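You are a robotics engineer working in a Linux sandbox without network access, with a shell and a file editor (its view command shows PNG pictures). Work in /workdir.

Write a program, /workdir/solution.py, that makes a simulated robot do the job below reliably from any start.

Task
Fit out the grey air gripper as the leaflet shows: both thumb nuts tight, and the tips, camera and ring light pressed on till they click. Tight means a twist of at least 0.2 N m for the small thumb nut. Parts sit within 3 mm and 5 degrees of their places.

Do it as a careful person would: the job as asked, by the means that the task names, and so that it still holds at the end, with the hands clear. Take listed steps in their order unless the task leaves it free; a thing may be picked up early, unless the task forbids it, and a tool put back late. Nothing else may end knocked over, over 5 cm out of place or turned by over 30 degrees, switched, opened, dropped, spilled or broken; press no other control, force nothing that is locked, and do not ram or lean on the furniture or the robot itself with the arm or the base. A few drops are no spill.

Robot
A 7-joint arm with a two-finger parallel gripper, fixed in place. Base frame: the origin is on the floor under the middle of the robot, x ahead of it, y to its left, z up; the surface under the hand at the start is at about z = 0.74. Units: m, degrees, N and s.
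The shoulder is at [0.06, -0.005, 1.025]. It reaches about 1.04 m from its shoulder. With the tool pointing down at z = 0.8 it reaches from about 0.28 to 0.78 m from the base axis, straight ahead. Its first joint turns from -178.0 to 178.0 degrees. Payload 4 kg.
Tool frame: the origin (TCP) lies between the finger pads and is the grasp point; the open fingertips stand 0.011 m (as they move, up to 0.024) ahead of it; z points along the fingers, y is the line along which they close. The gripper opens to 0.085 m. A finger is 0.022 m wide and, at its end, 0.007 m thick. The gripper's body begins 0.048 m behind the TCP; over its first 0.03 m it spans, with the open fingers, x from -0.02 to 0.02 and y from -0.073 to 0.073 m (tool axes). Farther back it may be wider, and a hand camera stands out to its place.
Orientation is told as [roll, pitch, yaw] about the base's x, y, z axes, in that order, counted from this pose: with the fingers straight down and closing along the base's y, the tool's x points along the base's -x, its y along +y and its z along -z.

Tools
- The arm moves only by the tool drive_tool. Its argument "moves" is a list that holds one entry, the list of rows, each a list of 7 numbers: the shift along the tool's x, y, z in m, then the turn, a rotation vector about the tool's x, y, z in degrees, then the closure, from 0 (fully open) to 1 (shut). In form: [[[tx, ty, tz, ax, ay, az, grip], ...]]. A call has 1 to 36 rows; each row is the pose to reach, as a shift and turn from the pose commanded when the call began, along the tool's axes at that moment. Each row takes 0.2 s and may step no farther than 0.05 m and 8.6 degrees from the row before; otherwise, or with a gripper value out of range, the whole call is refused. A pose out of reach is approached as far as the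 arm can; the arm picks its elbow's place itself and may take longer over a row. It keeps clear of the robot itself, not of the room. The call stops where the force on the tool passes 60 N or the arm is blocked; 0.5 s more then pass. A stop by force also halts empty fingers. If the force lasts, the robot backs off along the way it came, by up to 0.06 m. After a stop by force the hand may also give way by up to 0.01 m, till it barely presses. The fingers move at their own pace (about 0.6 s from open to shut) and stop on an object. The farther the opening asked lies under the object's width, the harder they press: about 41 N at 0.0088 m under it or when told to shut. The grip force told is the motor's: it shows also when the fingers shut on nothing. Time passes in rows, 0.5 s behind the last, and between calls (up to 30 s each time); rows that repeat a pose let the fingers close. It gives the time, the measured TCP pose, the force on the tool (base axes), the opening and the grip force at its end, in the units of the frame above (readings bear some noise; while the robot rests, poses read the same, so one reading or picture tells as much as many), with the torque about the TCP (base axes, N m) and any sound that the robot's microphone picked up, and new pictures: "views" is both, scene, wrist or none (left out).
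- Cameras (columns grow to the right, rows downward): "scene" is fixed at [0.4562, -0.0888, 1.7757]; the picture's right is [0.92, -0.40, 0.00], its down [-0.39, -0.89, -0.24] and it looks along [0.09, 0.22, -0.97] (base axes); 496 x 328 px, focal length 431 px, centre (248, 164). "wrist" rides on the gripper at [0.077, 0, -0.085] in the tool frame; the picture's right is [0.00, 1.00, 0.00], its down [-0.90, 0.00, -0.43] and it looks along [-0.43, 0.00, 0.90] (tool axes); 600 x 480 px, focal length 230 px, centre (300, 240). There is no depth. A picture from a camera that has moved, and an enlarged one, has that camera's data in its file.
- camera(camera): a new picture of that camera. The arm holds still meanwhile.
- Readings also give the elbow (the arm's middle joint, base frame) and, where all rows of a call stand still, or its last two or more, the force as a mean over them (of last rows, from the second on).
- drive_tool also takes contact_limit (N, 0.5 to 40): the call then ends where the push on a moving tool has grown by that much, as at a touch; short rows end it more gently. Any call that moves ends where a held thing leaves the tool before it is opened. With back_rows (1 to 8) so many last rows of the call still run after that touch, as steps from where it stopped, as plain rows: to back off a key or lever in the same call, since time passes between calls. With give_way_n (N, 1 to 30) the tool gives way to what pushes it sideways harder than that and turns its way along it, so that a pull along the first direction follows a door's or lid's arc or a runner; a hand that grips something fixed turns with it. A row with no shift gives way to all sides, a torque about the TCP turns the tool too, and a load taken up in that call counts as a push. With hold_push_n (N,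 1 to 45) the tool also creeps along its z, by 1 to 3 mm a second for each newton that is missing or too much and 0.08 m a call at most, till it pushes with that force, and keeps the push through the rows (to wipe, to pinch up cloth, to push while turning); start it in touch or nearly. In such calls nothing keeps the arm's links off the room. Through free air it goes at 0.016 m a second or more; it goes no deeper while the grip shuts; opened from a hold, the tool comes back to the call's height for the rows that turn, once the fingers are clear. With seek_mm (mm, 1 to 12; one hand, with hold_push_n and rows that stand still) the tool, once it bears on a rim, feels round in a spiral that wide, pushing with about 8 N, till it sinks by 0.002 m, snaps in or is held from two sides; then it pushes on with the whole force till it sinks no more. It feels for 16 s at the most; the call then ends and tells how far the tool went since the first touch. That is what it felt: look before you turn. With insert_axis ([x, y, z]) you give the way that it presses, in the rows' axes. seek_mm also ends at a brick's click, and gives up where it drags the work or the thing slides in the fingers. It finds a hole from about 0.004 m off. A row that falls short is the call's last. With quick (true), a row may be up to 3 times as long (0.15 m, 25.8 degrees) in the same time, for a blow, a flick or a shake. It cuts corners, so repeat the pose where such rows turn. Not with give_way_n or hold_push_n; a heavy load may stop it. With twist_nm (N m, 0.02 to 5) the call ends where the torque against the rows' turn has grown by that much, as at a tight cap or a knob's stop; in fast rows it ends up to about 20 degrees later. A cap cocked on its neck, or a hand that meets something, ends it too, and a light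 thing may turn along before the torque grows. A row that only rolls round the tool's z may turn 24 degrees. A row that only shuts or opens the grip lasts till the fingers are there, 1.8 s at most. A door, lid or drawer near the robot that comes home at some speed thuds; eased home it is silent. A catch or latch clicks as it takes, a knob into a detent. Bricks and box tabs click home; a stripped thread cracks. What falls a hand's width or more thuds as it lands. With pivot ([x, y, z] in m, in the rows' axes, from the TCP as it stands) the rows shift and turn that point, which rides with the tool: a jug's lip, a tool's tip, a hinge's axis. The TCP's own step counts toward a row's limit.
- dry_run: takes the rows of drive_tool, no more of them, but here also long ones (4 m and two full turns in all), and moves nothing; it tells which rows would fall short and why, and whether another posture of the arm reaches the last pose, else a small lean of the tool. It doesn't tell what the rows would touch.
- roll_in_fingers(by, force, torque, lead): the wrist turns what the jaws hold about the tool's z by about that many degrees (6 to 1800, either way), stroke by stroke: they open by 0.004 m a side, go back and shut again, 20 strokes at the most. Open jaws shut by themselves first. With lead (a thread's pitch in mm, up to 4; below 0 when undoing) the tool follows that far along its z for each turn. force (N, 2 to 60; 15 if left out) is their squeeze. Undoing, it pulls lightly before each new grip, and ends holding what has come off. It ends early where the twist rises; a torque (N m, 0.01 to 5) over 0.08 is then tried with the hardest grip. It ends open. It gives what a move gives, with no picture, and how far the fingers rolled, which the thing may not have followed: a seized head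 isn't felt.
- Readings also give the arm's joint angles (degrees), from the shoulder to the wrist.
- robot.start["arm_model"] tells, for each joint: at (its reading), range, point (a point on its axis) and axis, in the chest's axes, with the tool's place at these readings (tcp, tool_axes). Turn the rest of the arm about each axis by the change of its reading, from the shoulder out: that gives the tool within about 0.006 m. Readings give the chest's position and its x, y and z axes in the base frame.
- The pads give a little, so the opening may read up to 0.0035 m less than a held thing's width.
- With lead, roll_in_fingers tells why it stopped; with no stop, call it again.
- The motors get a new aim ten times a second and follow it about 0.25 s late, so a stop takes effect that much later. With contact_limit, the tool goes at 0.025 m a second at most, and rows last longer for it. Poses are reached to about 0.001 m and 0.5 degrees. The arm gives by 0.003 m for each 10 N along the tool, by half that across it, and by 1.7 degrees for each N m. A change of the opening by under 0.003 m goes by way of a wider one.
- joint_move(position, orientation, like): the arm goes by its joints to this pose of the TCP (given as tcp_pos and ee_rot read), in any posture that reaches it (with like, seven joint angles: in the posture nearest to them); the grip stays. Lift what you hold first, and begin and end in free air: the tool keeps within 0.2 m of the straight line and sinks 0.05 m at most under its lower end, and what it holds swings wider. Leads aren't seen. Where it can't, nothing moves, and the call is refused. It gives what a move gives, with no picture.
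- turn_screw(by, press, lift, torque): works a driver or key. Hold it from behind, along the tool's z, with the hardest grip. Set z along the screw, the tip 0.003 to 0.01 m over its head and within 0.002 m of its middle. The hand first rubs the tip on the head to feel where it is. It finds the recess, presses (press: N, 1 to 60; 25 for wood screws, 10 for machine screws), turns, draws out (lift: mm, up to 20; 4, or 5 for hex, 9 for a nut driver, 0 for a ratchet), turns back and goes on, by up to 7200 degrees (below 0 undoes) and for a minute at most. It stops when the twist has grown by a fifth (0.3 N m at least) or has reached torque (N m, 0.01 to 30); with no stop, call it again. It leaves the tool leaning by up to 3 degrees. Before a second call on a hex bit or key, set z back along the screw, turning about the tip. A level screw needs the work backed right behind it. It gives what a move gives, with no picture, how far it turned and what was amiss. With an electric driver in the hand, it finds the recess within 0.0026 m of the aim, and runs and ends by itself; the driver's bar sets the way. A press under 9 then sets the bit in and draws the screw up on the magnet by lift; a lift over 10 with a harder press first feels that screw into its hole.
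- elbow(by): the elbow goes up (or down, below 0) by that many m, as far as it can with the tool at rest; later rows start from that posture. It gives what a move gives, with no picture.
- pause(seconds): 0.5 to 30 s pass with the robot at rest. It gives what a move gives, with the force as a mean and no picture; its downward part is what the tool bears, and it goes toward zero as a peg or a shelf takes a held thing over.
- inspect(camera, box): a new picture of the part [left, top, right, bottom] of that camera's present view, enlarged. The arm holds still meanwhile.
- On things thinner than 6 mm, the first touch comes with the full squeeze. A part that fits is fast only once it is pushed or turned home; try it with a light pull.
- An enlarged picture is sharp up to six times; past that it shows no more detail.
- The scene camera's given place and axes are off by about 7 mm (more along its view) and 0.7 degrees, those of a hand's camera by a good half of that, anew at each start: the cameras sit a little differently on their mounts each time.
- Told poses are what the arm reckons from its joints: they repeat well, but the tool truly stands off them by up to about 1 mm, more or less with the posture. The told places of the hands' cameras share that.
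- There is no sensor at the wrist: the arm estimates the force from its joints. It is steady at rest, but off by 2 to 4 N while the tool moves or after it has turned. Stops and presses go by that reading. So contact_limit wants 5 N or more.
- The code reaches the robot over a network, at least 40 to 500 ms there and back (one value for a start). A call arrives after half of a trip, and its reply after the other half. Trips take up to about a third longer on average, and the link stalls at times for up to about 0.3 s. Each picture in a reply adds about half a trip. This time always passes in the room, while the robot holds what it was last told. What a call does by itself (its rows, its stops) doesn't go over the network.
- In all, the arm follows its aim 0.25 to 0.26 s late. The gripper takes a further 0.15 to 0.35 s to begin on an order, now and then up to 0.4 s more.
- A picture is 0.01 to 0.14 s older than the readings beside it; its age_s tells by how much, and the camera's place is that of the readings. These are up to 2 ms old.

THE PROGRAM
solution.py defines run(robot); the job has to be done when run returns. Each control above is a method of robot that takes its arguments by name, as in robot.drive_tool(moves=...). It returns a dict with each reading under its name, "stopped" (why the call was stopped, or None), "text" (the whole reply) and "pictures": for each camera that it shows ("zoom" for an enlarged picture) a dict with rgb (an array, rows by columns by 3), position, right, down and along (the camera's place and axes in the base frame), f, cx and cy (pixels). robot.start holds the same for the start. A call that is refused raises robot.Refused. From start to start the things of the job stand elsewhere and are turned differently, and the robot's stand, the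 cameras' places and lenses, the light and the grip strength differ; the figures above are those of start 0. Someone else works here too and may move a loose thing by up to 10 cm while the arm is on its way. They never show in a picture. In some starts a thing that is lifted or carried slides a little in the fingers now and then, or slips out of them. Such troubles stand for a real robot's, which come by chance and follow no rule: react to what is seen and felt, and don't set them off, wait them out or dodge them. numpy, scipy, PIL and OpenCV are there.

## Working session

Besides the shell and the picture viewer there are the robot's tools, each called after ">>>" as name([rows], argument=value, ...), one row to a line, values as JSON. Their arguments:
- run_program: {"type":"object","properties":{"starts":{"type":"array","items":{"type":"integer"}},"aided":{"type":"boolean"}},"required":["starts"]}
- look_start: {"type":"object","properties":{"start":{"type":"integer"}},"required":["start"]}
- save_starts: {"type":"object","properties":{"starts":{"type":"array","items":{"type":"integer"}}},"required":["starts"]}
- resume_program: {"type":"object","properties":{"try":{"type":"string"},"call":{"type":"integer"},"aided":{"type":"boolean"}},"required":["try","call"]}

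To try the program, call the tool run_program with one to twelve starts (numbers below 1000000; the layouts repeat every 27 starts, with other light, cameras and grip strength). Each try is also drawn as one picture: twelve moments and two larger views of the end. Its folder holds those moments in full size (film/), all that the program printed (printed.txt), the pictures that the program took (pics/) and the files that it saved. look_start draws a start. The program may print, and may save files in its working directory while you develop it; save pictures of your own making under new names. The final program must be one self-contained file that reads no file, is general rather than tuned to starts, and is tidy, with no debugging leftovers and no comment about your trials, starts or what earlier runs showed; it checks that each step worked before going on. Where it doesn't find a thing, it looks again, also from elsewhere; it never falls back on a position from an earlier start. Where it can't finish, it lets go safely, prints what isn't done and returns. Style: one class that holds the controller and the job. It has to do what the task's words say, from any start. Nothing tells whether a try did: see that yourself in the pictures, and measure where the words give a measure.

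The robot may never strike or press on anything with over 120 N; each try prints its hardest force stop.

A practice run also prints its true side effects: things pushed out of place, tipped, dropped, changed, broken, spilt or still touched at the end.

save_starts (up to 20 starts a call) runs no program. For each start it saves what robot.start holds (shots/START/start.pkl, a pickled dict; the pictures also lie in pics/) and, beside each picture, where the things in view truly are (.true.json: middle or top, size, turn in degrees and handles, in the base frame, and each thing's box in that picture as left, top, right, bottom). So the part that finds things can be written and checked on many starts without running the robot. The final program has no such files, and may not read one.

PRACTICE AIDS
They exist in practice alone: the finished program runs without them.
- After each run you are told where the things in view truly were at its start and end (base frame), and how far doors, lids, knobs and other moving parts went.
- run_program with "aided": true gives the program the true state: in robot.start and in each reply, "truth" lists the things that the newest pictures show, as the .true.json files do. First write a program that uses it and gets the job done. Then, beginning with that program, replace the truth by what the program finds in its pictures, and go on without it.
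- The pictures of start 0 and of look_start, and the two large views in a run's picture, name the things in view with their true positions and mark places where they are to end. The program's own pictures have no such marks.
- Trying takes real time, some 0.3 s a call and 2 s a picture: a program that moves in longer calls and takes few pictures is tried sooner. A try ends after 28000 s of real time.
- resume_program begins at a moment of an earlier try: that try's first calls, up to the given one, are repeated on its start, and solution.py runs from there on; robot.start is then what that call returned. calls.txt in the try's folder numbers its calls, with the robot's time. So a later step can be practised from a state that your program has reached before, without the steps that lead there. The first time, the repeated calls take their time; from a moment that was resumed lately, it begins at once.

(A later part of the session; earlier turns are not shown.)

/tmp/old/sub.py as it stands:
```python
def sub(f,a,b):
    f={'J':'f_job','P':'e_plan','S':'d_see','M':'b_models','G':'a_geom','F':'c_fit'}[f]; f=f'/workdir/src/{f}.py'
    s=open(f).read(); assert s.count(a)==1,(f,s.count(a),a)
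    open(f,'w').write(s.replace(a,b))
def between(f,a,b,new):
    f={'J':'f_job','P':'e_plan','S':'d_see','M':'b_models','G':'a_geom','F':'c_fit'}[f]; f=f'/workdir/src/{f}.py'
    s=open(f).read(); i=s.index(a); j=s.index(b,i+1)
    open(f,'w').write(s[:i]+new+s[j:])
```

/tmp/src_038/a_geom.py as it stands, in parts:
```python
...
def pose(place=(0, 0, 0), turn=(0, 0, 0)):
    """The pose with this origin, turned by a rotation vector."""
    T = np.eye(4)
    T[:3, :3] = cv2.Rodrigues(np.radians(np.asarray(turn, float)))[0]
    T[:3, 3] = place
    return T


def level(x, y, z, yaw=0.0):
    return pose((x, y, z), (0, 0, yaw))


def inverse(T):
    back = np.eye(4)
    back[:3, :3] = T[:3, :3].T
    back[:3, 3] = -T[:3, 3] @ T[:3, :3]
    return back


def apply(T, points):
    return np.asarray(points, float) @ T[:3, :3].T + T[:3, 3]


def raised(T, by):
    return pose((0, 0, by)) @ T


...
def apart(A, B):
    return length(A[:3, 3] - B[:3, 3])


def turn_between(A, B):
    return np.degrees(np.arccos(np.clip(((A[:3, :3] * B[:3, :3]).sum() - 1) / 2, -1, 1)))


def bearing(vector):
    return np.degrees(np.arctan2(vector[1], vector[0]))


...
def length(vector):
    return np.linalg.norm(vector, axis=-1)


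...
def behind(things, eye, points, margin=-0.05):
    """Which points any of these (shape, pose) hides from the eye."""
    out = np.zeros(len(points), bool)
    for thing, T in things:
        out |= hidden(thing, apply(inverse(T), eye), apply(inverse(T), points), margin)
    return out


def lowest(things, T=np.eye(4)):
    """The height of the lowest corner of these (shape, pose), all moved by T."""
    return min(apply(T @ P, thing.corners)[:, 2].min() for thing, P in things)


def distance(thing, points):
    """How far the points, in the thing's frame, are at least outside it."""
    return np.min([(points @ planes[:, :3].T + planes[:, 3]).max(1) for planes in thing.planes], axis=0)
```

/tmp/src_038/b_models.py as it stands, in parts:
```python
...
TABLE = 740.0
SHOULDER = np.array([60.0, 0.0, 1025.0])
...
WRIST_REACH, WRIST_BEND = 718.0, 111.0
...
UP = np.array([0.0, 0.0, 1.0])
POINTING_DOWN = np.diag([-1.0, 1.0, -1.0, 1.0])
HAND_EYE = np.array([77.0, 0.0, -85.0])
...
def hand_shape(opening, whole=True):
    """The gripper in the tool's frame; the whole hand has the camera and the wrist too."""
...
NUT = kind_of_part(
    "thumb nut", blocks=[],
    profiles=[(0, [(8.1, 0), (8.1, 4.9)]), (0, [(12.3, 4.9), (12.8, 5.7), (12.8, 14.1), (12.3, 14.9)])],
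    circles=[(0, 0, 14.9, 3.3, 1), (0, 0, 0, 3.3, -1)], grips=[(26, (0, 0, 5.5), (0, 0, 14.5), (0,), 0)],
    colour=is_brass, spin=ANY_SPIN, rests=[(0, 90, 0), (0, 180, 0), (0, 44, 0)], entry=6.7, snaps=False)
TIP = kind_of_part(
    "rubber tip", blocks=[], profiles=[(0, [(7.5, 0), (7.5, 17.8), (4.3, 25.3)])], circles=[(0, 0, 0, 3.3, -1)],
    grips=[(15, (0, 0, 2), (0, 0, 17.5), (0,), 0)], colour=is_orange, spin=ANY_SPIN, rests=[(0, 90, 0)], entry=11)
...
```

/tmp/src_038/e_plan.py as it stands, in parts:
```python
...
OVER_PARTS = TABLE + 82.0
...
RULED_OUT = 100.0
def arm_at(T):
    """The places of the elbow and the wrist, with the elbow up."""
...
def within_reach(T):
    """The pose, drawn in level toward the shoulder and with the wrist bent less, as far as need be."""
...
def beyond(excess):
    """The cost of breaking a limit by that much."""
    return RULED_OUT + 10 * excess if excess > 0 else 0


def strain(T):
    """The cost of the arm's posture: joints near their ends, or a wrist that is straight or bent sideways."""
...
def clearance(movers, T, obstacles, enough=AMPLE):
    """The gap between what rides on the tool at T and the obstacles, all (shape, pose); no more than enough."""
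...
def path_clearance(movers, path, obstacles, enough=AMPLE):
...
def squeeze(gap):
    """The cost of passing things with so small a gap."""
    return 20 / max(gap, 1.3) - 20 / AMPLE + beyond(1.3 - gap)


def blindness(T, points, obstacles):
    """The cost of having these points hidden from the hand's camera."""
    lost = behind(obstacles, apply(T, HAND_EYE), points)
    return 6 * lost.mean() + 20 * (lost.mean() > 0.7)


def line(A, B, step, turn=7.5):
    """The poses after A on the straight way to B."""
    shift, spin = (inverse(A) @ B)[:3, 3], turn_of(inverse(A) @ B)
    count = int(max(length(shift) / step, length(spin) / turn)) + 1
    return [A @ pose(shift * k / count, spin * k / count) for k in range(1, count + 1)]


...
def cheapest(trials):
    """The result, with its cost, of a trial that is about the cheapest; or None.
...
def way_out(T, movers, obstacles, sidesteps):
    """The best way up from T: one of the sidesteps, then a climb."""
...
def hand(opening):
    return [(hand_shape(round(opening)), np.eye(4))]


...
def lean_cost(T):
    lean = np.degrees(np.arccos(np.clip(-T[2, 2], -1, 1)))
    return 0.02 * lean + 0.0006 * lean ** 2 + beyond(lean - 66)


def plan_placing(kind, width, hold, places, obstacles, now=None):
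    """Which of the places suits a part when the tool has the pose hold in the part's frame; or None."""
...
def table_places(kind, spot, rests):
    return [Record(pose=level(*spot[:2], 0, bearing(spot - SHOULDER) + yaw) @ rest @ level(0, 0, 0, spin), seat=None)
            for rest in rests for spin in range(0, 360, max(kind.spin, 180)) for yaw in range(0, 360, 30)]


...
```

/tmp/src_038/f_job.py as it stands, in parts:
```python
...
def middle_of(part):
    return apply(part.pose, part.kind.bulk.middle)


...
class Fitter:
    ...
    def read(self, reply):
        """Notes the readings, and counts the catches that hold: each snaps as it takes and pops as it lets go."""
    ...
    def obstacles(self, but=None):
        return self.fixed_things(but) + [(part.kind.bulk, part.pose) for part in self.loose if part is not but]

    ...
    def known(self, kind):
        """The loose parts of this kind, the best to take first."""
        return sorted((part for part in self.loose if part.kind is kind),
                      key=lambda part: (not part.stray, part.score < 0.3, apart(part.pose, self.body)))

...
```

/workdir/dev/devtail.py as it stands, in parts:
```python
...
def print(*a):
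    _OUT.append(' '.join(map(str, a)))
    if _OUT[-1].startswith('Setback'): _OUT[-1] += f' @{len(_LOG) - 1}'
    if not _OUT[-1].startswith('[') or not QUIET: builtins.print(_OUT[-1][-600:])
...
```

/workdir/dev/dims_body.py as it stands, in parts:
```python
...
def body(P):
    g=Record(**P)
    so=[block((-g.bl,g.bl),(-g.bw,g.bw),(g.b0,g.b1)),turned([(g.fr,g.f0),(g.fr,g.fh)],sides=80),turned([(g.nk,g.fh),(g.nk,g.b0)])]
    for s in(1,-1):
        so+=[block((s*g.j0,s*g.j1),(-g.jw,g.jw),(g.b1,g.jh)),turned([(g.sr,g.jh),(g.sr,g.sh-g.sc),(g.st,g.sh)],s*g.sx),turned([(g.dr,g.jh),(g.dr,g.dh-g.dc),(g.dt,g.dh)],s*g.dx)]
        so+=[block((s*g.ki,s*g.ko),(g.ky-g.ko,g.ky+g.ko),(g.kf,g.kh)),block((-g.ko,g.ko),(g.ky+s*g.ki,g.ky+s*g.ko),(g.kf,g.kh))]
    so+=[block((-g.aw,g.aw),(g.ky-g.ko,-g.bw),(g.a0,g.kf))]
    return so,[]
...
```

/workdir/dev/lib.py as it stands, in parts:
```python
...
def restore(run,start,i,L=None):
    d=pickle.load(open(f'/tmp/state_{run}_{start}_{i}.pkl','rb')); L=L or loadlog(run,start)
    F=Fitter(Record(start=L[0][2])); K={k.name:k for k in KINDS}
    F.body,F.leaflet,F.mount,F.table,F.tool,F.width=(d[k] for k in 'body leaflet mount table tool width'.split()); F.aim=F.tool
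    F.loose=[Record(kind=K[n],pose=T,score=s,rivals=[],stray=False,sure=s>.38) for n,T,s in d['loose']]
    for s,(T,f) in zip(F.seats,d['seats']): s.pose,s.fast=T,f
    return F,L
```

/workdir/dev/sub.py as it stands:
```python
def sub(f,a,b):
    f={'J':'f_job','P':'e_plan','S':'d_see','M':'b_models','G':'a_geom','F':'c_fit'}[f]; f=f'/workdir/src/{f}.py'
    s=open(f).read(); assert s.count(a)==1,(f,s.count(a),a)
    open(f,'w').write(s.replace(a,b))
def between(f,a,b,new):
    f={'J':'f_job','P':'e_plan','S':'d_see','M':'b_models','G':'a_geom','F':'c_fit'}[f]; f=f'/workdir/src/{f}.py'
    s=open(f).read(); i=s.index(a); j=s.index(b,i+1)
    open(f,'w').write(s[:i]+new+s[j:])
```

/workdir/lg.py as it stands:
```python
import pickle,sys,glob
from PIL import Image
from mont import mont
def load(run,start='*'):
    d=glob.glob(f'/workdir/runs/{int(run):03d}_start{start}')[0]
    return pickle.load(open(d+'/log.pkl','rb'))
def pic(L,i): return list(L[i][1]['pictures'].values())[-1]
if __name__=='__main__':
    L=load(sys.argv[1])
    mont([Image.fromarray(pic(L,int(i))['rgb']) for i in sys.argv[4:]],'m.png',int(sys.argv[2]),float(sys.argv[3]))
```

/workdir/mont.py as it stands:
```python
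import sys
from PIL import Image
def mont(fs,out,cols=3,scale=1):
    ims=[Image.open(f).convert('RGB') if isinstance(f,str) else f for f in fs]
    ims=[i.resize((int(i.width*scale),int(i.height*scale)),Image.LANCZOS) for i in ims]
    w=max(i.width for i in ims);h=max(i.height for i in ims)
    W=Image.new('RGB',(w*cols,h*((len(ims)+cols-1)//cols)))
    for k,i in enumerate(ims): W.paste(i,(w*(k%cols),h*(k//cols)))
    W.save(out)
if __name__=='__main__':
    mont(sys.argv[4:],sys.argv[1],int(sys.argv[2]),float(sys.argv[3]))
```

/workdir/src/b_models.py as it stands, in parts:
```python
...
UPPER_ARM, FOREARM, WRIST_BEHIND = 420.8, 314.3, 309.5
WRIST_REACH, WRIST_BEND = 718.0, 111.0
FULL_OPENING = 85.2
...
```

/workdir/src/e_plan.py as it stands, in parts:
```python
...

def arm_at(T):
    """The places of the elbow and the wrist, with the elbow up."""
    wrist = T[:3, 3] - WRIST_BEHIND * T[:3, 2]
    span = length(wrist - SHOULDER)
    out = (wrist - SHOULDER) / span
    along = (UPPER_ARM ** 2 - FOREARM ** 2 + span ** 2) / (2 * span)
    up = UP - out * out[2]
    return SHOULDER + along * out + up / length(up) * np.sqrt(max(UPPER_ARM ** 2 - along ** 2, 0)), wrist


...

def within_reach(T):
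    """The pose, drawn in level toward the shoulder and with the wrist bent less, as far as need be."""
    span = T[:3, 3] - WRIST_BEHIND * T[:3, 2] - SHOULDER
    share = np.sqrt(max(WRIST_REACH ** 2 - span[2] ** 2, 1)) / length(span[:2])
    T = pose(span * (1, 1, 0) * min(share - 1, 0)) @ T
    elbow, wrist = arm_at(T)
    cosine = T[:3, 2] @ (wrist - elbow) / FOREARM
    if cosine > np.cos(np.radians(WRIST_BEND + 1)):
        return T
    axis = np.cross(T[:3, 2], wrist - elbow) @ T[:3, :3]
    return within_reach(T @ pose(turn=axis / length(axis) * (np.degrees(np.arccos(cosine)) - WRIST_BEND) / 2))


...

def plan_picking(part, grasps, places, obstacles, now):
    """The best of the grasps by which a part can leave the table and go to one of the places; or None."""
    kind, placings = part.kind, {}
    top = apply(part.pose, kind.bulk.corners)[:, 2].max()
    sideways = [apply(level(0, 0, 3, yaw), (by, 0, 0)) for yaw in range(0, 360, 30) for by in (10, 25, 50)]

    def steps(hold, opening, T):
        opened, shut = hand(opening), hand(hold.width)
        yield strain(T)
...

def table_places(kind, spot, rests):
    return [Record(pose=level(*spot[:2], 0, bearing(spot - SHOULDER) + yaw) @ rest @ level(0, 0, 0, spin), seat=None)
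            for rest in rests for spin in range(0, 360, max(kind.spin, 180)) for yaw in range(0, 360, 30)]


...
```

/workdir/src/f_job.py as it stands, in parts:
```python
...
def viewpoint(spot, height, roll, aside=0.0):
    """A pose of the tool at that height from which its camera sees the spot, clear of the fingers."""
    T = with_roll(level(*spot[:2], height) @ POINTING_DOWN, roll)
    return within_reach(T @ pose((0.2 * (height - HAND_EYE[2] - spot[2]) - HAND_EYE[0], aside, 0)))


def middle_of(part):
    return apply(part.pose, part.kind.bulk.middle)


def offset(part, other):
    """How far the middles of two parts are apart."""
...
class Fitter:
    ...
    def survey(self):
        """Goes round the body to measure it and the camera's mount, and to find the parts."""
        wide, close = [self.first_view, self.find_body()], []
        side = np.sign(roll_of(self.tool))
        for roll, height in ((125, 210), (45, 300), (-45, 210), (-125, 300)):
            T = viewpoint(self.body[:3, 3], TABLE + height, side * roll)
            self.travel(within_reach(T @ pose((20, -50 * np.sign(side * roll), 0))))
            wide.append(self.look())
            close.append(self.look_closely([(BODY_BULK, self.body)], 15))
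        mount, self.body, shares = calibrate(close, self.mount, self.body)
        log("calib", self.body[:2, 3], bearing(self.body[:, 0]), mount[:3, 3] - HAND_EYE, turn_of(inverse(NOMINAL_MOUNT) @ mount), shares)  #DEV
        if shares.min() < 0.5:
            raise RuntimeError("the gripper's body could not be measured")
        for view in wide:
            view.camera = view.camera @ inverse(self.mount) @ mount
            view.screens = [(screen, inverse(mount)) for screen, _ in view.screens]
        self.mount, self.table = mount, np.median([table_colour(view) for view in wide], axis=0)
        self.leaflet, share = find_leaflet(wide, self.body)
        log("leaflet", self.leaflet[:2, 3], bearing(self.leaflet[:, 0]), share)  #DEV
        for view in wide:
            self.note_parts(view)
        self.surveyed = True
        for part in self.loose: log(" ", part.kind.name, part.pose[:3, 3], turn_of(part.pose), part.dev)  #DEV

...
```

View /workdir/m.png

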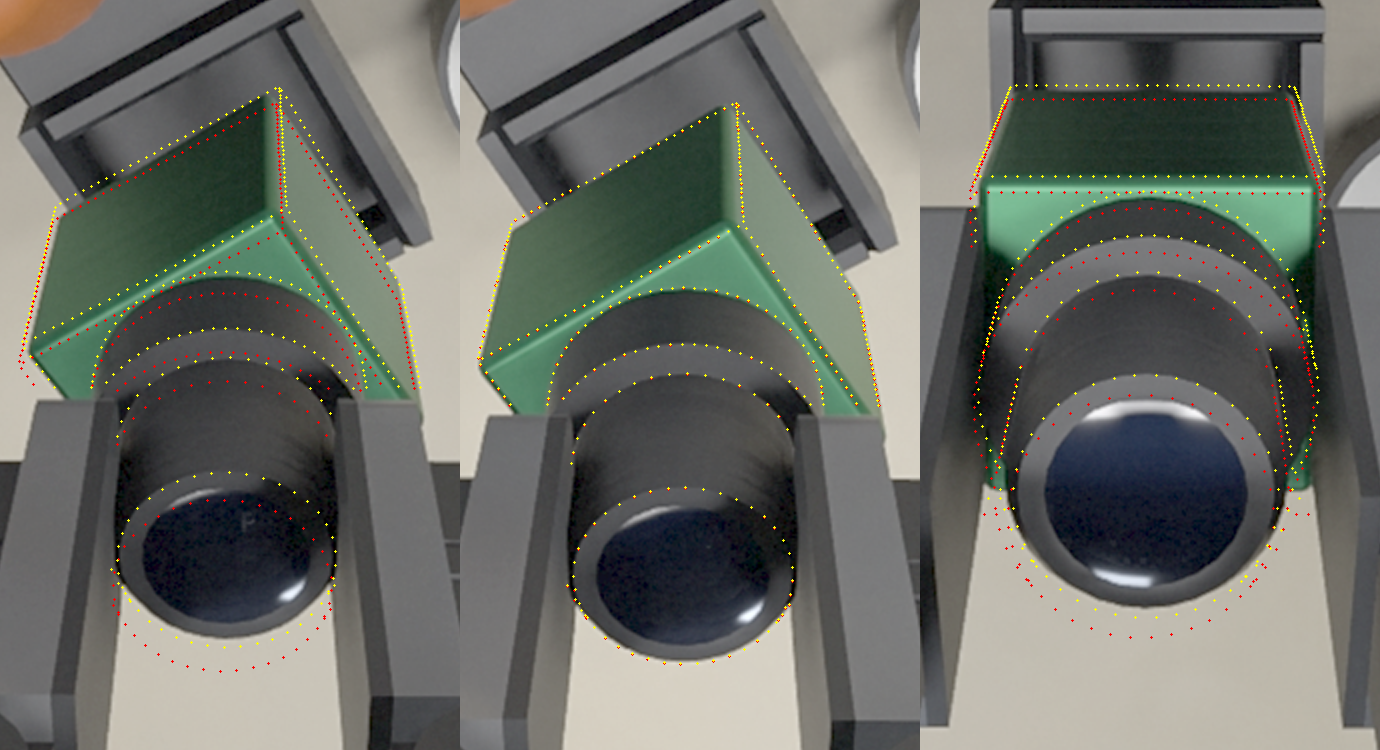

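```bash
cd /workdir/dev && cat > t.py <<'E'
import glob,re,sys
for d in sorted(glob.glob('/workdir/runs/0*')):
    run=int(d.split('/')[-1][:3])
    if run <25: continue
    try: out=open(d+'/out.txt').read()
    except: continue
    for m in re.finditer(r'pick (\w+).* lean (\d+).* direct\n((?:(?!.*pick ).*\n)*)',out):
        H=re.findall(r'\[(\d+) \S+ +held \[ *(\S+) +(\S+) +(\S+?) *\] \[ *(\S+) +(\S+) +(\S+?) *\] (\S+)',m.group(3))
        G=re.findall(r'lower \[ *\S+ +\S+ +(\S+?) *\]',m.group(3))
        if H and G and (abs(float(H[0][1]))>1.15 or len(G)>1): print(d[14:].replace('start',''),H[0][0],m.group(1),m.group(2),' '.join(f'[x{h[1]} z{h[3]} t{h[5]} s{h[7]}] L{g}' for h,g in list(zip(H,G))[:3]))
E
python t.py
```

```text
025_1 29 finger 0 [x1.12 z1.66 t2.76 s0.97] L20.6 [x-0.2 z0.53 t0.3 s0.97] L19.93 [x-0.33 z0.36 t0.1 s0.97] L20.44
025_10 47 finger 0 [x0.37 z0.24 t-0.22 s0.95] L19.56 [x-0.22 z-0.06 t-1.22 s0.97] L0.63
025_10 141 thumb 15 [x0.31 z0.05 t0.22 s0.99] L6.39 [x-0.4 z-0.09 t-1.79 s0.97] L-0.66
025_12 274 camera 15 [x0.31 z0. t-0.03 s0.91] L0.17
025_12 302 ring 0 [x0.59 z0.14 t-0.29 s0.96] L5.33
025_14 219 ring 0 [x-0.11 z0. t-0.04 s0.97] L5.05
025_16 204 ring 0 [x0.48 z0.08 t-0.42 s0.95] L5.06
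025_17 29 finger 7 [x0.63 z-0.7 t1.79 s0.86] L22.09 [x-1.26 z0.09 t-0.77 s0.85] L-0.43
025_17 198 camera 15 [x-0.15 z-0.1 t-0.27 s0.85] L0.72
025_17 226 ring 7 [x0.39 z0.03 t-0.28 s0.94] L5.14
025_2 253 camera 15 [x1.66 z0.78 t-0.29 s0.88] L3.71
025_2 270 ring 0 [x0.51 z0.13 t-0.49 s0.96] L4.99
025_4 65 thumb 0 [x0.49 z0.08 t-0.07 s1.00] L6.55 [x-0.26 z-0.01 t-0.11 s1.00] L-0.41
025_4 225 ring 7 [x0.16 z0.06 t-0.33 s0.92] L4.36
025_5 68 thumb 0 [x0.36 z0.06 t-0.14 s1.00] L5.97 [x0.14 z0.04 t0.05 s1.00] L0.15
025_5 298 ring 7 [x0.42 z0.08 t-0.37 s0.96] L4.45
025_7 48 finger 30 [x1.22 z0.5 t-0.4 s0.85] L2.28
025_7 238 ring 0 [x0.84 z0.15 t-0.32 s0.96] L5.05
025_8 222 ring 0 [x0.64 z0.17 t-0.36 s0.97] L5.49
026_27 165 thumb 0 [x2.33 z0.4 t-0.08 s1.00] L9.72 [x-2.5 z-0.29 t0.01 s1.00] L-0.44
026_27 334 ring 0 [x0.07 z0.04 t-0.44 s0.97] L4.64
026_29 29 finger 15 [x0.38 z0.08 t0.17 s0.95] L20.32 [x0.24 z-0.21 t0.5 s0.95] L0.19
026_29 258 camera 15 [x0.21 z0.17 t-0.3 s0.91] L1.01
026_36 49 finger 0 [x0.36 z0.08 t-0.02 s0.94] L20.26 [x0.56 z-0.43 t1.05 s0.97] L0.23
026_36 357 ring 0 [x0.44 z0.06 t-0.31 s0.94] L4.4
026_38 48 finger 0 [x-1.11 z1.82 t-3.54 s0.91] L21.75 [x-0.05 z0.14 t0.1 s0.95] L-0.12
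026_38 245 camera 7 [x1.61 z0.49 t0.19 s0.87] L8.75 [x0.38 z0.39 t0.06 s0.87] L10.51 [x-1.02 z0.04 t-0.09 s0.87] L1.08
026_40 29 finger 7 [x-1.3 z1.64 t-2.25 s0.79] L2.92
026_40 209 ring 0 [x0.11 z-0.02 t-0.34 s0.96] L4.29
026_42 49 finger 0 [x0.37 z0.17 t-0.25 s0.91] L20.59 [x-0.19 z0.11 t0.01 s0.94] L-0.55
026_42 129 thumb 0 [x1.21 z0.29 t-0.29 s0.83] L6.32 [x-0.24 z0.12 t-0.13 s0.86] L6.25 [x-0.1 z0.12 t0.16 s0.83] L6.
026_45 65 thumb 0 [x1.27 z0.17 t0.67 s0.96] L0.16
026_46 42 finger 0 [x-0.01 z0.57 t0.42 s0.95] L20.27 [x-0.13 z0.4 t0.04 s0.95] L-0.02
026_46 68 finger 0 [x-0.99 z1. t-1.2 s0.78] L3.73 [x-0.62 z1.59 t-2.69 s0.90] L0.95
027_31 357 thumb 30 [x1.87 z-0.56 t4.56 s0.99] L-0.46
027_43 42 finger 0 [x0.23 z0.21 t-0.39 s0.96] L20.29 [x0.61 z-0.5 t1.23 s0.95] L0.31
027_43 603 ring 45 [x1.23 z0.26 t0.05 s0.96] L5.83
028_3 43 finger 0 [x0.12 z0.25 t-0.05 s0.96] L20.87 [x-0.47 z-0.04 t-0.1 s0.94] L-0.42
028_31 43 finger 0 [x3.25 z2.2 t4.06 s0.98] L20.02 [x-0.05 z0.39 t0.28 s0.97] L0.45
028_31 108 finger 0 [x2.16 z1.55 t2.56 s0.97] L0.89
028_42 43 finger 0 [x0.04 z0.02 t-0.04 s0.94] L20.74 [x-0.38 z-0.11 t-0.25 s0.97] L-0.19
028_42 155 finger 0 [x0.49 z0.08 t-0. s0.97] L19.77 [x0.3 z0.14 t0.12 s0.97] L0.62
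028_44 43 finger 30 [x-1.55 z-0.17 t-1.93 s0.88] L21.59 [x-2.09 z-0.44 t-1.16 s0.86] L-0.12
036_54 82 thumb 0 [x-2.13 z-0.16 t0.26 s0.34] L-1.46
036_54 142 thumb 0 [x1.97 z0.39 t-0.43 s0.83] L6.35 [x-0.29 z0.11 t0.04 s0.80] L6.08 [x-0.02 z0.15 t-0.11 s0.82] L6.18
036_54 323 ring 0 [x-1.35 z-0.37 t0.08 s0.96] L2.05
036_56 29 finger 15 [x0.63 z-0.35 t1.05 s0.90] L20.98 [x0.52 z-1.46 t2.34 s0.90] L-0.2
036_57 29 finger 0 [x2.39 z1.19 t1.62 s0.81] L23.86 [x-2.86 z-0.16 t-2.06 s0.95] L-0.1
036_57 245 ring 0 [x0.39 z0.08 t-0.36 s0.97] L3.69
036_58 47 finger 0 [x2. z1.68 t3.4 s0.97] L0.77
036_58 140 thumb 0 [x2.11 z0.32 t-0.04 s0.99] L2.17
036_61 29 finger 7 [x2.76 z2.11 t3.52 s0.98] L0.09
036_61 50 finger 30 [x0.17 z0.62 t-1.52 s0.92] L22.53 [x-3.06 z-0.43 t-1.1 s0.92] L-0.34
036_62 82 thumb 15 [x0.1 z0.01 t0.22 s0.96] L6.9 [x-0.78 z-0.09 t-0.13 s0.96] L-0.53
036_62 200 rubber 7 [x-0.23 z-0.04 t-0.74 s0.79] L10.84 [x-0.18 z-0.05 t-0.09 s0.77] L4.75
036_62 266 ring 0 [x-0.81 z-0.16 t-0.17 s0.94] L3.51
036_64 66 thumb 15 [x-0.33 z-0.03 t0.23 s0.97] L5.26 [x0.82 z0.13 t-0.01 s0.99] L7.69 [x-1.31 z-0.16 t0.02 s0.96] L-0.33
038_20 82 finger 0 [x2.46 z0.25 t1.48 s0.54] L2.79
038_24 29 finger 0 [x0.15 z0.23 t0.03 s0.97] L20.64 [x-0.35 z0.02 t-0.11 s0.97] L-0.08
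038_26 256 camera 0 [x1.51 z0.75 t-0.51 s0.87] L12.26 [x-1.91 z-0.06 t-0.06 s0.86] L7.73 [x0.86 z0.43 t-0.05 s0.87] L9.06
038_26 319 camera 15 [x1.21 z0.66 t0.12 s0.89] L3.43
038_66 162 rubber 0 [x0.63 z0.11 t2.05 s0.96] L8.19 [x1.11 z0.29 t-1.5 s0.78] L7.84
038_67 147 rubber 7 [x-1.32 z-0.31 t2.18 s1.00] L2.99
038_68 28 finger 30 [x1.73 z2.54 t4.84 s0.96] L2.23
038_69 297 ring 0 [x0.18 z-0. t-0.47 s0.93] L4.36
038_87 138 thumb 7 [x-0.22 z-0.04 t0.25 s0.95] L6.15 [x-0. z-0.01 t-0.09 s0.97] L-0.76
```

```bash
cd /workdir/dev && export OMP_NUM_THREADS=1 OPENBLAS_NUM_THREADS=1 && python - <<'E'
from sub import *
sub('M','WRIST_REACH, WRIST_BEND = 718.0, 111.0','EASY_REACH, WRIST_REACH, WRIST_BEND = 718.0, 732.0, 111.0')
sub('P','def within_reach(T):','def within_reach(T, reach=WRIST_REACH):')
sub('P','max(WRIST_REACH ** 2 - span[2] ** 2, 1)','max(reach ** 2 - span[2] ** 2, 1)')
sub('P','(np.degrees(np.arccos(cosine)) - WRIST_BEND) / 2))','(np.degrees(np.arccos(cosine)) - WRIST_BEND) / 2), reach)')
sub('J','- HAND_EYE[0], aside, 0)))','- HAND_EYE[0], aside, 0)), EASY_REACH)')
sub('J','-50 * np.sign(side * roll), 0))))','-50 * np.sign(side * roll), 0)), EASY_REACH))')
between('P','def plan_picking(','def table_places(','''def way_in(T, opening, part, obstacles):
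    """How the hand gets down to T beside a part: from a hover, by way of a sidestep; or None."""
    backs = [-T[:3, 2], *(side * np.cross(T[:3, 1], UP) for side in (1, -1))]
    sidesteps = [3 * UP] + [3 * UP + back * by for back in backs for by in (15, 30, 50)]
    if way := way_out(T, hand(opening), obstacles, sidesteps):
        corner, top = pose(way.sidestep) @ T, apply(part.pose, part.kind.bulk.corners)[:, 2].max()
        way.hover = within_reach(raised(corner, max(max(OVER_PARTS, top + 12) - lowest(hand(opening), corner), 0)))
    return way


def plan_picking(part, grasps, places, obstacles, now):
    """The best of the grasps by which a part can leave the table and go to one of the places; or None."""
    kind, placings = part.kind, {}
    sideways = [apply(level(0, 0, 3, yaw), (by, 0, 0)) for yaw in range(0, 360, 30) for by in (10, 25, 50)]

    def steps(hold, opening, T):
        shut = hand(hold.width)
        yield strain(T)
        yield beyond(TABLE + 1.4 - lowest(shut, T))
        room = clearance(hand(opening), T, obstacles)
        yield squeeze(room)
        yield beyond(-0.3 - clearance(shut, hold.pose, [(kind.bulk, np.eye(4))], 1))
        key = hold.pose.tobytes()
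        if key not in placings:
            placings[key] = plan_placing(kind, hold.width, hold.pose, places, obstacles)
        yield placings[key].cost if placings[key] else RULED_OUT
        coming = way_in(T, opening, part, obstacles)
        yield coming.cost if coming else RULED_OUT
        yield blindness(coming.hover, apply(part.pose, kind.bulk.points[::4]), obstacles)
        leaving = way_out(T, shut + [(kind.bulk, inverse(hold.pose))], obstacles,
                          [3 * UP, 25 * UP, coming.sidestep] + sideways)
        yield leaving.cost if leaving else RULED_OUT
        yield Record(tool=T, hold=hold, opening=opening, coming=coming, leaving=leaving, room=room, places=places)

    return cheapest((hold.cost + lean_cost(T) + 20 * abs(T[2, 1]) + 0.006 * turn_between(now, T),
                     steps(hold, opening, T)) for hold, opening, T in grasps)


def room_at(spot, obstacles):
    """How far a spot on the table is from the things that stand on it or hang over it."""
    column = [(*spot[:2], TABLE + z) for z in (15, 57)]
    return min(distance(thing, apply(inverse(P), column)).min() for thing, P in obstacles)


def swept(centres, radius, points, stroke):
    """Where discs on the table end up when these points sweep along the stroke."""
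    for shift in np.linspace((0, 0), stroke, int(length(stroke)) + 1):
        ways = centres[:, None] - shift - points
        nearest = ways[np.arange(len(centres)), length(ways).argmin(1)]
        centres = centres + nearest * np.maximum(radius / length(nearest) - 1, 0)[:, None]
    return centres


def plan_shoving(part, obstacles):
    """How the shut fingers can shove a hemmed-in part to where there is more room; or None."""
    corners, spot = apply(part.pose, part.kind.bulk.corners), apply(part.pose, part.kind.bulk.middle)[:2]
    radius, top = ConvexHull(corners[:, :2]).area / (2 * np.pi), corners[:, 2].max()
    shut, skin = hand(0), np.vstack([hand_shape(0).points, hand_shape(0).corners])

    def crowding(place):
        return max(45 + radius - room_at(place, obstacles), 0) + 0.3 * max(length(place - SHOULDER[:2]) - 650, 0)

    def shove(x):
        """The tool's first and last poses, and the crowding that is left."""
        heading, slant, aside, reach, lean_yaw, lean, roll = x
        T = pose(turn=apply(level(0, 0, 0, heading + lean_yaw), (lean, 0, 0))) @ level(0, 0, 0, heading + roll)
        T = raised(T @ POINTING_DOWN, TABLE + 1.6 - lowest(shut, T @ POINTING_DOWN))
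        points = apply(T, skin)
        points = points[(points[:, 2] < top - 3) & (skin[:, 2] > -25), :2]
        if not len(points):
            return T, T, RULED_OUT
        ahead, beside = level(0, 0, 0, heading + slant)[:2, :2].T
        way = level(0, 0, 0, heading)[:2, 0]
        shift = spot - points[(points @ ahead).argmax()] - radius * ahead + aside * beside - (2 + 0.3 * radius) * way
        ends = swept(spot + np.outer((-1.2, 1.2), beside), radius, points + shift, reach * way)
        return level(*shift, 0) @ T, level(*shift + reach * way, 0) @ T, max(map(crowding, ends))

    def cost(x):
        A, B, crowded = shove(x)
        return crowded + max(strain(A), strain(B)) + squeeze(min(clearance(shut, T, obstacles) for T in (A, B)))

    def steps(A, B, crowded):
        yield beyond(crowded + 4 - crowding(spot)) + beyond(1.3 - path_clearance(shut, line(A, B, 3), obstacles))
        yield beyond(1 - clearance(shut, A, [(part.kind.bulk, part.pose)]))
        coming = way_in(A, 0, part, obstacles + [(part.kind.bulk, part.pose)])
        yield coming.cost if coming else RULED_OUT
        yield Record(tool=A, end=B, opening=0, coming=coming, crowded=crowded, was=crowding(spot))

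    trials = []
    for heading in range(0, 360, 90):
        bounds = [(heading - 50, heading + 50), (-40, 40), (-9, 9), (12, 70), (-200, 200), (0, 68), (-200, 200)]
        bred = differential_evolution(cost, bounds, maxiter=80, popsize=7, polish=False, seed=0)
        print(bred.fun, bred.x)  #DEV
        trials += [(energy, steps(*shove(x))) for x, energy in zip(bred.population, bred.population_energies)]
    return cheapest(trials)


def roomy_spot(near, obstacles):
    """A spot on the table in easy reach, with room all round it; the first obstacle is the body."""
    spots = apply(obstacles[0][1], [(x, y, 0) for x in range(-280, 281, 40) for y in range(-240, 1, 40)])
    return min((spot for spot in spots if 400 < length((spot - SHOULDER)[:2]) < 640),
               key=lambda spot: max(110 - room_at(spot, obstacles), 0) + 0.1 * length(spot - near))


''')
E
cat > t_shove.py <<'E'
from lib import *
def show(F,part,obs):
    t=time.time(); p=plan_shoving(part,obs); B=inverse(F.body)
    print('part',apply(B@part.pose,part.kind.bulk.middle),'%.0fs'%(time.time()-t),end=' ')
    if p: print('cost %.1f crowd %.0f>%.0f'%(p.cost,p.was,p.crowded),'A',(B@p.tool)[:3,3],'stroke',(B@p.end-B@p.tool)[:2,3],'z',(B@p.tool)[:3,2],'y',(B@p.tool)[:3,1],'gap %.1f'%path_clearance(hand(0),[p.tool]+line(p.tool,p.end,3),obs),'span',[round(length(arm_at(T)[1]-SHOULDER)) for T in (p.tool,p.end)],p.coming.sidestep,flush=True)
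    else: print(None,flush=True)
    return p
if __name__=='__main__':
  if sys.argv[1]=='24':
    F,L=restore(38,24,159); part=F.known(TIP)[0]; part.pose=F.body@level(-70,31,0)
    show(F,part,F.obstacles(part)[:2]); show(F,part,F.obstacles(part))
  else:
    F,L=restore(38,22,134); print([(p.kind.name,(inverse(F.body)@p.pose)[:3,3],p.pose[2,2]) for p in F.loose])
    part=Record(kind=NUT,pose=level(673,-106,740)); show(F,part,F.obstacles(part)[:5])
E
(python t_shove.py 24 > /tmp/a.txt 2>&1 & python t_shove.py 22 > /tmp/b.txt 2>&1; wait); cat /tmp/a.txt /tmp/b.txt
```

```text
100.0 [ -7.7   16.16   0.7   39.32 -55.36  62.38  10.5 ]
100.0 [  76.36  -16.54    5.62   37.1  -182.85   64.03  -85.58]
100.0 [ 215.33   38.38   -5.95   55.54   91.97   61.87 -169.32]
100.0 [233.87  -8.67   4.09  68.77  -1.92  59.67  94.56]
part [-70.    31.    12.65] 24s None
100.0 [ -21.25   -0.16    1.03   24.14 -172.38   65.22  -57.75]
100.0 [  50.19  -23.68   -7.22   22.99  108.81   65.63 -186.13]
100.0 [ 211.55   18.33    5.85   46.99 -183.86   64.29 -110.84]
100.0 [306.06 -10.1   -7.29  53.74 -31.25  64.92  92.19]
part [-70.    31.    12.65] 36s None
[('thumb nut', array([54.12, 22.41,  0.63]), np.float64(0.9826247716871149)), ('rubber tip', array([  60.72, -226.68,    0.  ]), np.float64(1.0)), ('rubber tip', array([-276.04, -207.39,    0.  ]), np.float64(1.0)), ('ring light', array([399.36,   3.08,   0.  ]), np.float64(1.0)), ('camera', array([-164.65,  -24.34,    0.  ]), np.float64(1.0))]
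100.0 [   4.57  -22.58   -1.88   55.45 -159.52   62.8  -103.64]
100.0 [ 76.33   2.19   5.18  58.34 -69.77  67.01 -83.68]
100.0 [212.48   2.16  -5.04  35.17 154.51  65.55  -7.3 ]
100.0 [277.8   26.74  -5.8   19.52 -98.49  60.5   -5.5 ]
part [55.58 23.56  7.45] 25s None
```

```bash
cd /workdir/dev && export OMP_NUM_THREADS=1 OPENBLAS_NUM_THREADS=1 && python - <<'E'
from sub import *
sub('P','return T, T, RULED_OUT','return T, T, 100 * RULED_OUT')
E
(python t_shove.py 24 > /tmp/a.txt 2>&1 & python t_shove.py 22 > /tmp/b.txt 2>&1; wait); cat /tmp/a.txt /tmp/b.txt
```

```text
71.4661840906818 [  4.72  15.54  -8.87  68.58 -75.91   1.17 -91.42]
64.94769447551585 [76.16 36.6  -8.13 12.33 35.16 45.82 63.07]
63.67280654709471 [ 227.52  -30.21    8.79   13.91 -105.63   51.68  -92.65]
63.80664225692242 [ 239.01  -38.54    8.91   34.49 -117.23   43.15 -114.23]
part [-70.    31.    12.65] 57s None
72.61681377058208 [ 40.59  36.41  -8.94  32.92  70.37  37.16 112.97]
63.70675604394219 [82.57 36.28 -8.34 68.17 34.6  47.88 14.25]
63.895956014140374 [ 225.68  -29.25    7.94   13.12 -105.83   51.94  -95.09]
63.614079013698564 [ 239.19  -35.92    8.93   38.19 -113.33   51.34 -105.47]
part [-70.    31.    12.65] 76s None
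[('thumb nut', array([54.12, 22.41,  0.63]), np.float64(0.9826247716871149)), ('rubber tip', array([  60.72, -226.68,    0.  ]), np.float64(1.0)), ('rubber tip', array([-276.04, -207.39,    0.  ]), np.float64(1.0)), ('ring light', array([399.36,   3.08,   0.  ]), np.float64(1.0)), ('camera', array([-164.65,  -24.34,    0.  ]), np.float64(1.0))]
184.23520776730402 [  19.27   30.35   -8.97   39.03  -27.92   66.01 -115.2 ]
63.60523626850739 [ 92.75  38.4   -8.72  15.68 -77.66  21.69 -79.22]
180.08474595111946 [ 183.28  -14.13    8.47   13.89 -192.39   56.67  -36.91]
191.27476930830076 [ 260.01  -32.19    8.93   14.24 -137.88    5.77 -101.78]
part [55.58 23.56  7.45] 80s None
```

```bash
cd /workdir/dev && export OMP_NUM_THREADS=1 OPENBLAS_NUM_THREADS=1 && python - <<'E'
from sub import *
between('P','def swept(','def roomy_spot(','''def swept(centres, radius, points, stroke):
    """Where discs on the table end up when these points sweep along the stroke."""
    for shift in np.linspace((0, 0), stroke, int(length(stroke)) + 1):
        ways = centres[:, None] - shift - points
        nearest = ways[np.arange(len(centres)), length(ways).argmin(1)]
        centres = centres + nearest * np.maximum(radius / length(nearest) - 1, 0)[:, None]
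    return centres


def plan_shoving(part, obstacles):
    """How the shut fingers can shove a hemmed-in part, taken as a disc, to where there is more room; or None."""
    corners, spot = apply(part.pose, part.kind.bulk.corners), middle_of(part)[:2]
    radius = ConvexHull(corners[:, :2]).area / (2 * np.pi)
    shut, skin = hand(0), np.vstack([hand_shape(0).points, hand_shape(0).corners])
    fingertips = skin[skin[:, 2] > 0]

    def crowding(place):
        return max(45 + radius - room_at(place, obstacles), 0) + 0.3 * max(length(place - SHOULDER[:2]) - 650, 0)

    def ploughing(T):
        points = apply(T, fingertips)
        return points[points[:, 2] <= max(corners[:, 2].max() - 3, points[:, 2].min()), :2]

    def touch(heading, lean_x, lean_y, roll):
        """The pose, just over the table, in which the fingers touch the part from behind."""
        T = pose(turn=(lean_x, lean_y, 0)) @ level(0, 0, 0, bearing(spot) - roll) @ POINTING_DOWN
        T, ahead = raised(T, TABLE + 1.6 - apply(T, fingertips)[:, 2].min()), level(0, 0, 0, heading)[:2, 0]
        return level(*spot - radius * ahead - max(ploughing(T), key=ahead.dot), 0) @ T

    def cost(x):
        path = [pose(apply(level(0, 0, 0, x[0]), (by, 0, 0))) @ touch(*x) for by in (-3, 6)]
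        gap = min(clearance(shut, T, obstacles) for T in path)
        return 0.05 * (max(map(strain, path)) + lean_cost(path[0])) + max(TABLE + 1.6 - lowest(shut, path[0]), 0) - gap

    def shoves(x):
        for slant, aside in itertools.product(range(-40, 41, 20), (-7, -2, 0, 2, 7)):
            way, beside = level(0, 0, 0, x[0] + slant)[:3, :2].T
            start = T = pose(aside * beside - 4 * way) @ touch(*x)
            places, gap = spot + np.outer((-1, 1), beside[:2]), clearance(shut, T, obstacles)
            while gap > 1.3 and strain(T) < RULED_OUT and apart(T, start) < 80:
                yield Record(tool=start, end=T, opening=0, room=gap, crowded=max(map(crowding, places)), places=places)
                places, T = swept(places, radius, ploughing(T), 6 * way[:2]), pose(6 * way) @ T
                gap = clearance(shut, T, obstacles, gap)

    def steps(shove):
        yield beyond(shove.crowded + 4 - crowding(spot)) + beyond(TABLE + 1.4 - lowest(shut, shove.tool))
        yield beyond(1 - clearance(shut, shove.tool, [(part.kind.bulk, part.pose)]))
        shove.coming = way_in(shove.tool, 0, part, obstacles + [(part.kind.bulk, part.pose)])
        yield shove.coming.cost if shove.coming else RULED_OUT
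        shove.was = crowding(spot)  #DEV
        yield shove

    trials = []
    for heading in range(0, 360, 30):
        if min(crowding(apply(level(*spot, 0, heading), (by, 0, 0))[:2]) for by in (15, 40, 70)) < crowding(spot) - 4:
            bounds = [(heading - 15, heading + 15), (-68, 68), (-68, 68), (-180, 180)]
            bred = differential_evolution(cost, bounds, maxiter=40, popsize=8, polish=False, seed=0)
            print(bred.fun, bred.x)  #DEV
            trials += [(shove.crowded + squeeze(shove.room), steps(shove)) for shove in shoves(bred.x)]
    return cheapest(trials)


''')
sub('J','''def middle_of(part):
    return apply(part.pose, part.kind.bulk.middle)


''','')
sub('P','def arm_at(T):','''def middle_of(part):
    return apply(part.pose, part.kind.bulk.middle)


def arm_at(T):''')
E
sed -i "s/,p.coming.sidestep,flush/,p.coming.sidestep,apply(B,np.c_[p.places,[740,740]])[:,:2].ravel(),flush/" t_shove.py
(python t_shove.py 24 > /tmp/a.txt 2>&1 & python t_shove.py 22 > /tmp/b.txt 2>&1; wait); cat /tmp/a.txt /tmp/b.txt
```

```text
2.9620007810172693 [  10.66    7.04  -20.11 -171.53]
5.052199896256916 [ 37.27 -20.25  51.96 155.  ]
4.298651658312471 [ 74.35 -22.84  54.11 143.47]
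-0.2970781961633313 [102.47 -28.43  57.41 -83.63]
1.899683107313375 [ 107.85    4.95  -21.54 -164.29]
-1.9388847395001767 [195.06 -30.29  58.07 -72.81]
0.6175003798479386 [227.8  -23.71  61.51 -93.18]
0.7763823172538304 [255.02 -23.53  61.64 -92.74]
9.22493132529191 [285.42 -18.39  58.38 -36.17]
18.213019426407065 [343.57 -10.28  41.79 -26.97]
part [-70.    31.    12.65] 36s None
4.725834579022206 [13.64  4.77 -0.96 13.83]
5.002291331006235 [ 40.64 -19.65  52.34 156.01]
4.4658743020276095 [ 62.87 -25.1   56.12 -44.18]
-0.18287091719591914 [104.25 -27.38  56.64 -82.36]
-3.5646337483316386 [122.   -23.24  52.17 -45.55]
-0.8774814473148835 [197.63 -39.28  52.19 -83.07]
0.8972323701326157 [225.32 -25.71  60.17 -94.51]
1.0977623717259588 [255.74 -24.39  60.26 -94.1 ]
4.829447718602101 [285.08 -19.5   54.21 178.49]
17.215909944341703 [342.91 -34.27  -0.08  15.93]
part [-70.    31.    12.65] 45s None
[('thumb nut', array([54.12, 22.41,  0.63]), np.float64(0.9826247716871149)), ('rubber tip', array([  60.72, -226.68,    0.  ]), np.float64(1.0)), ('rubber tip', array([-276.04, -207.39,    0.  ]), np.float64(1.0)), ('ring light', array([399.36,   3.08,   0.  ]), np.float64(1.0)), ('camera', array([-164.65,  -24.34,    0.  ]), np.float64(1.0))]
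4.5996612052592285 [ 14.94  64.87 -11.58  89.15]
3.483410124315782 [ 32.21  64.86 -12.15  91.74]
2.3074546838067977 [70.89 64.74 -7.18 81.33]
0.7885902324385669 [146.35  56.55  -5.87  37.67]
-2.893645776140134 [176.73  11.49  11.97 -27.17]
-2.266735320925299 [200.7  -15.26  15.9  -30.94]
3.2254688651308263 [254.91 -11.14  12.14 170.48]
3.043299956601978 [261.37  -4.23  12.45 172.57]
17.538231421846046 [285.18 -48.45  21.89 169.22]
14.920080887129995 [342.28  32.5  -57.44 141.86]
part [55.58 23.56  7.45] 45s None
```

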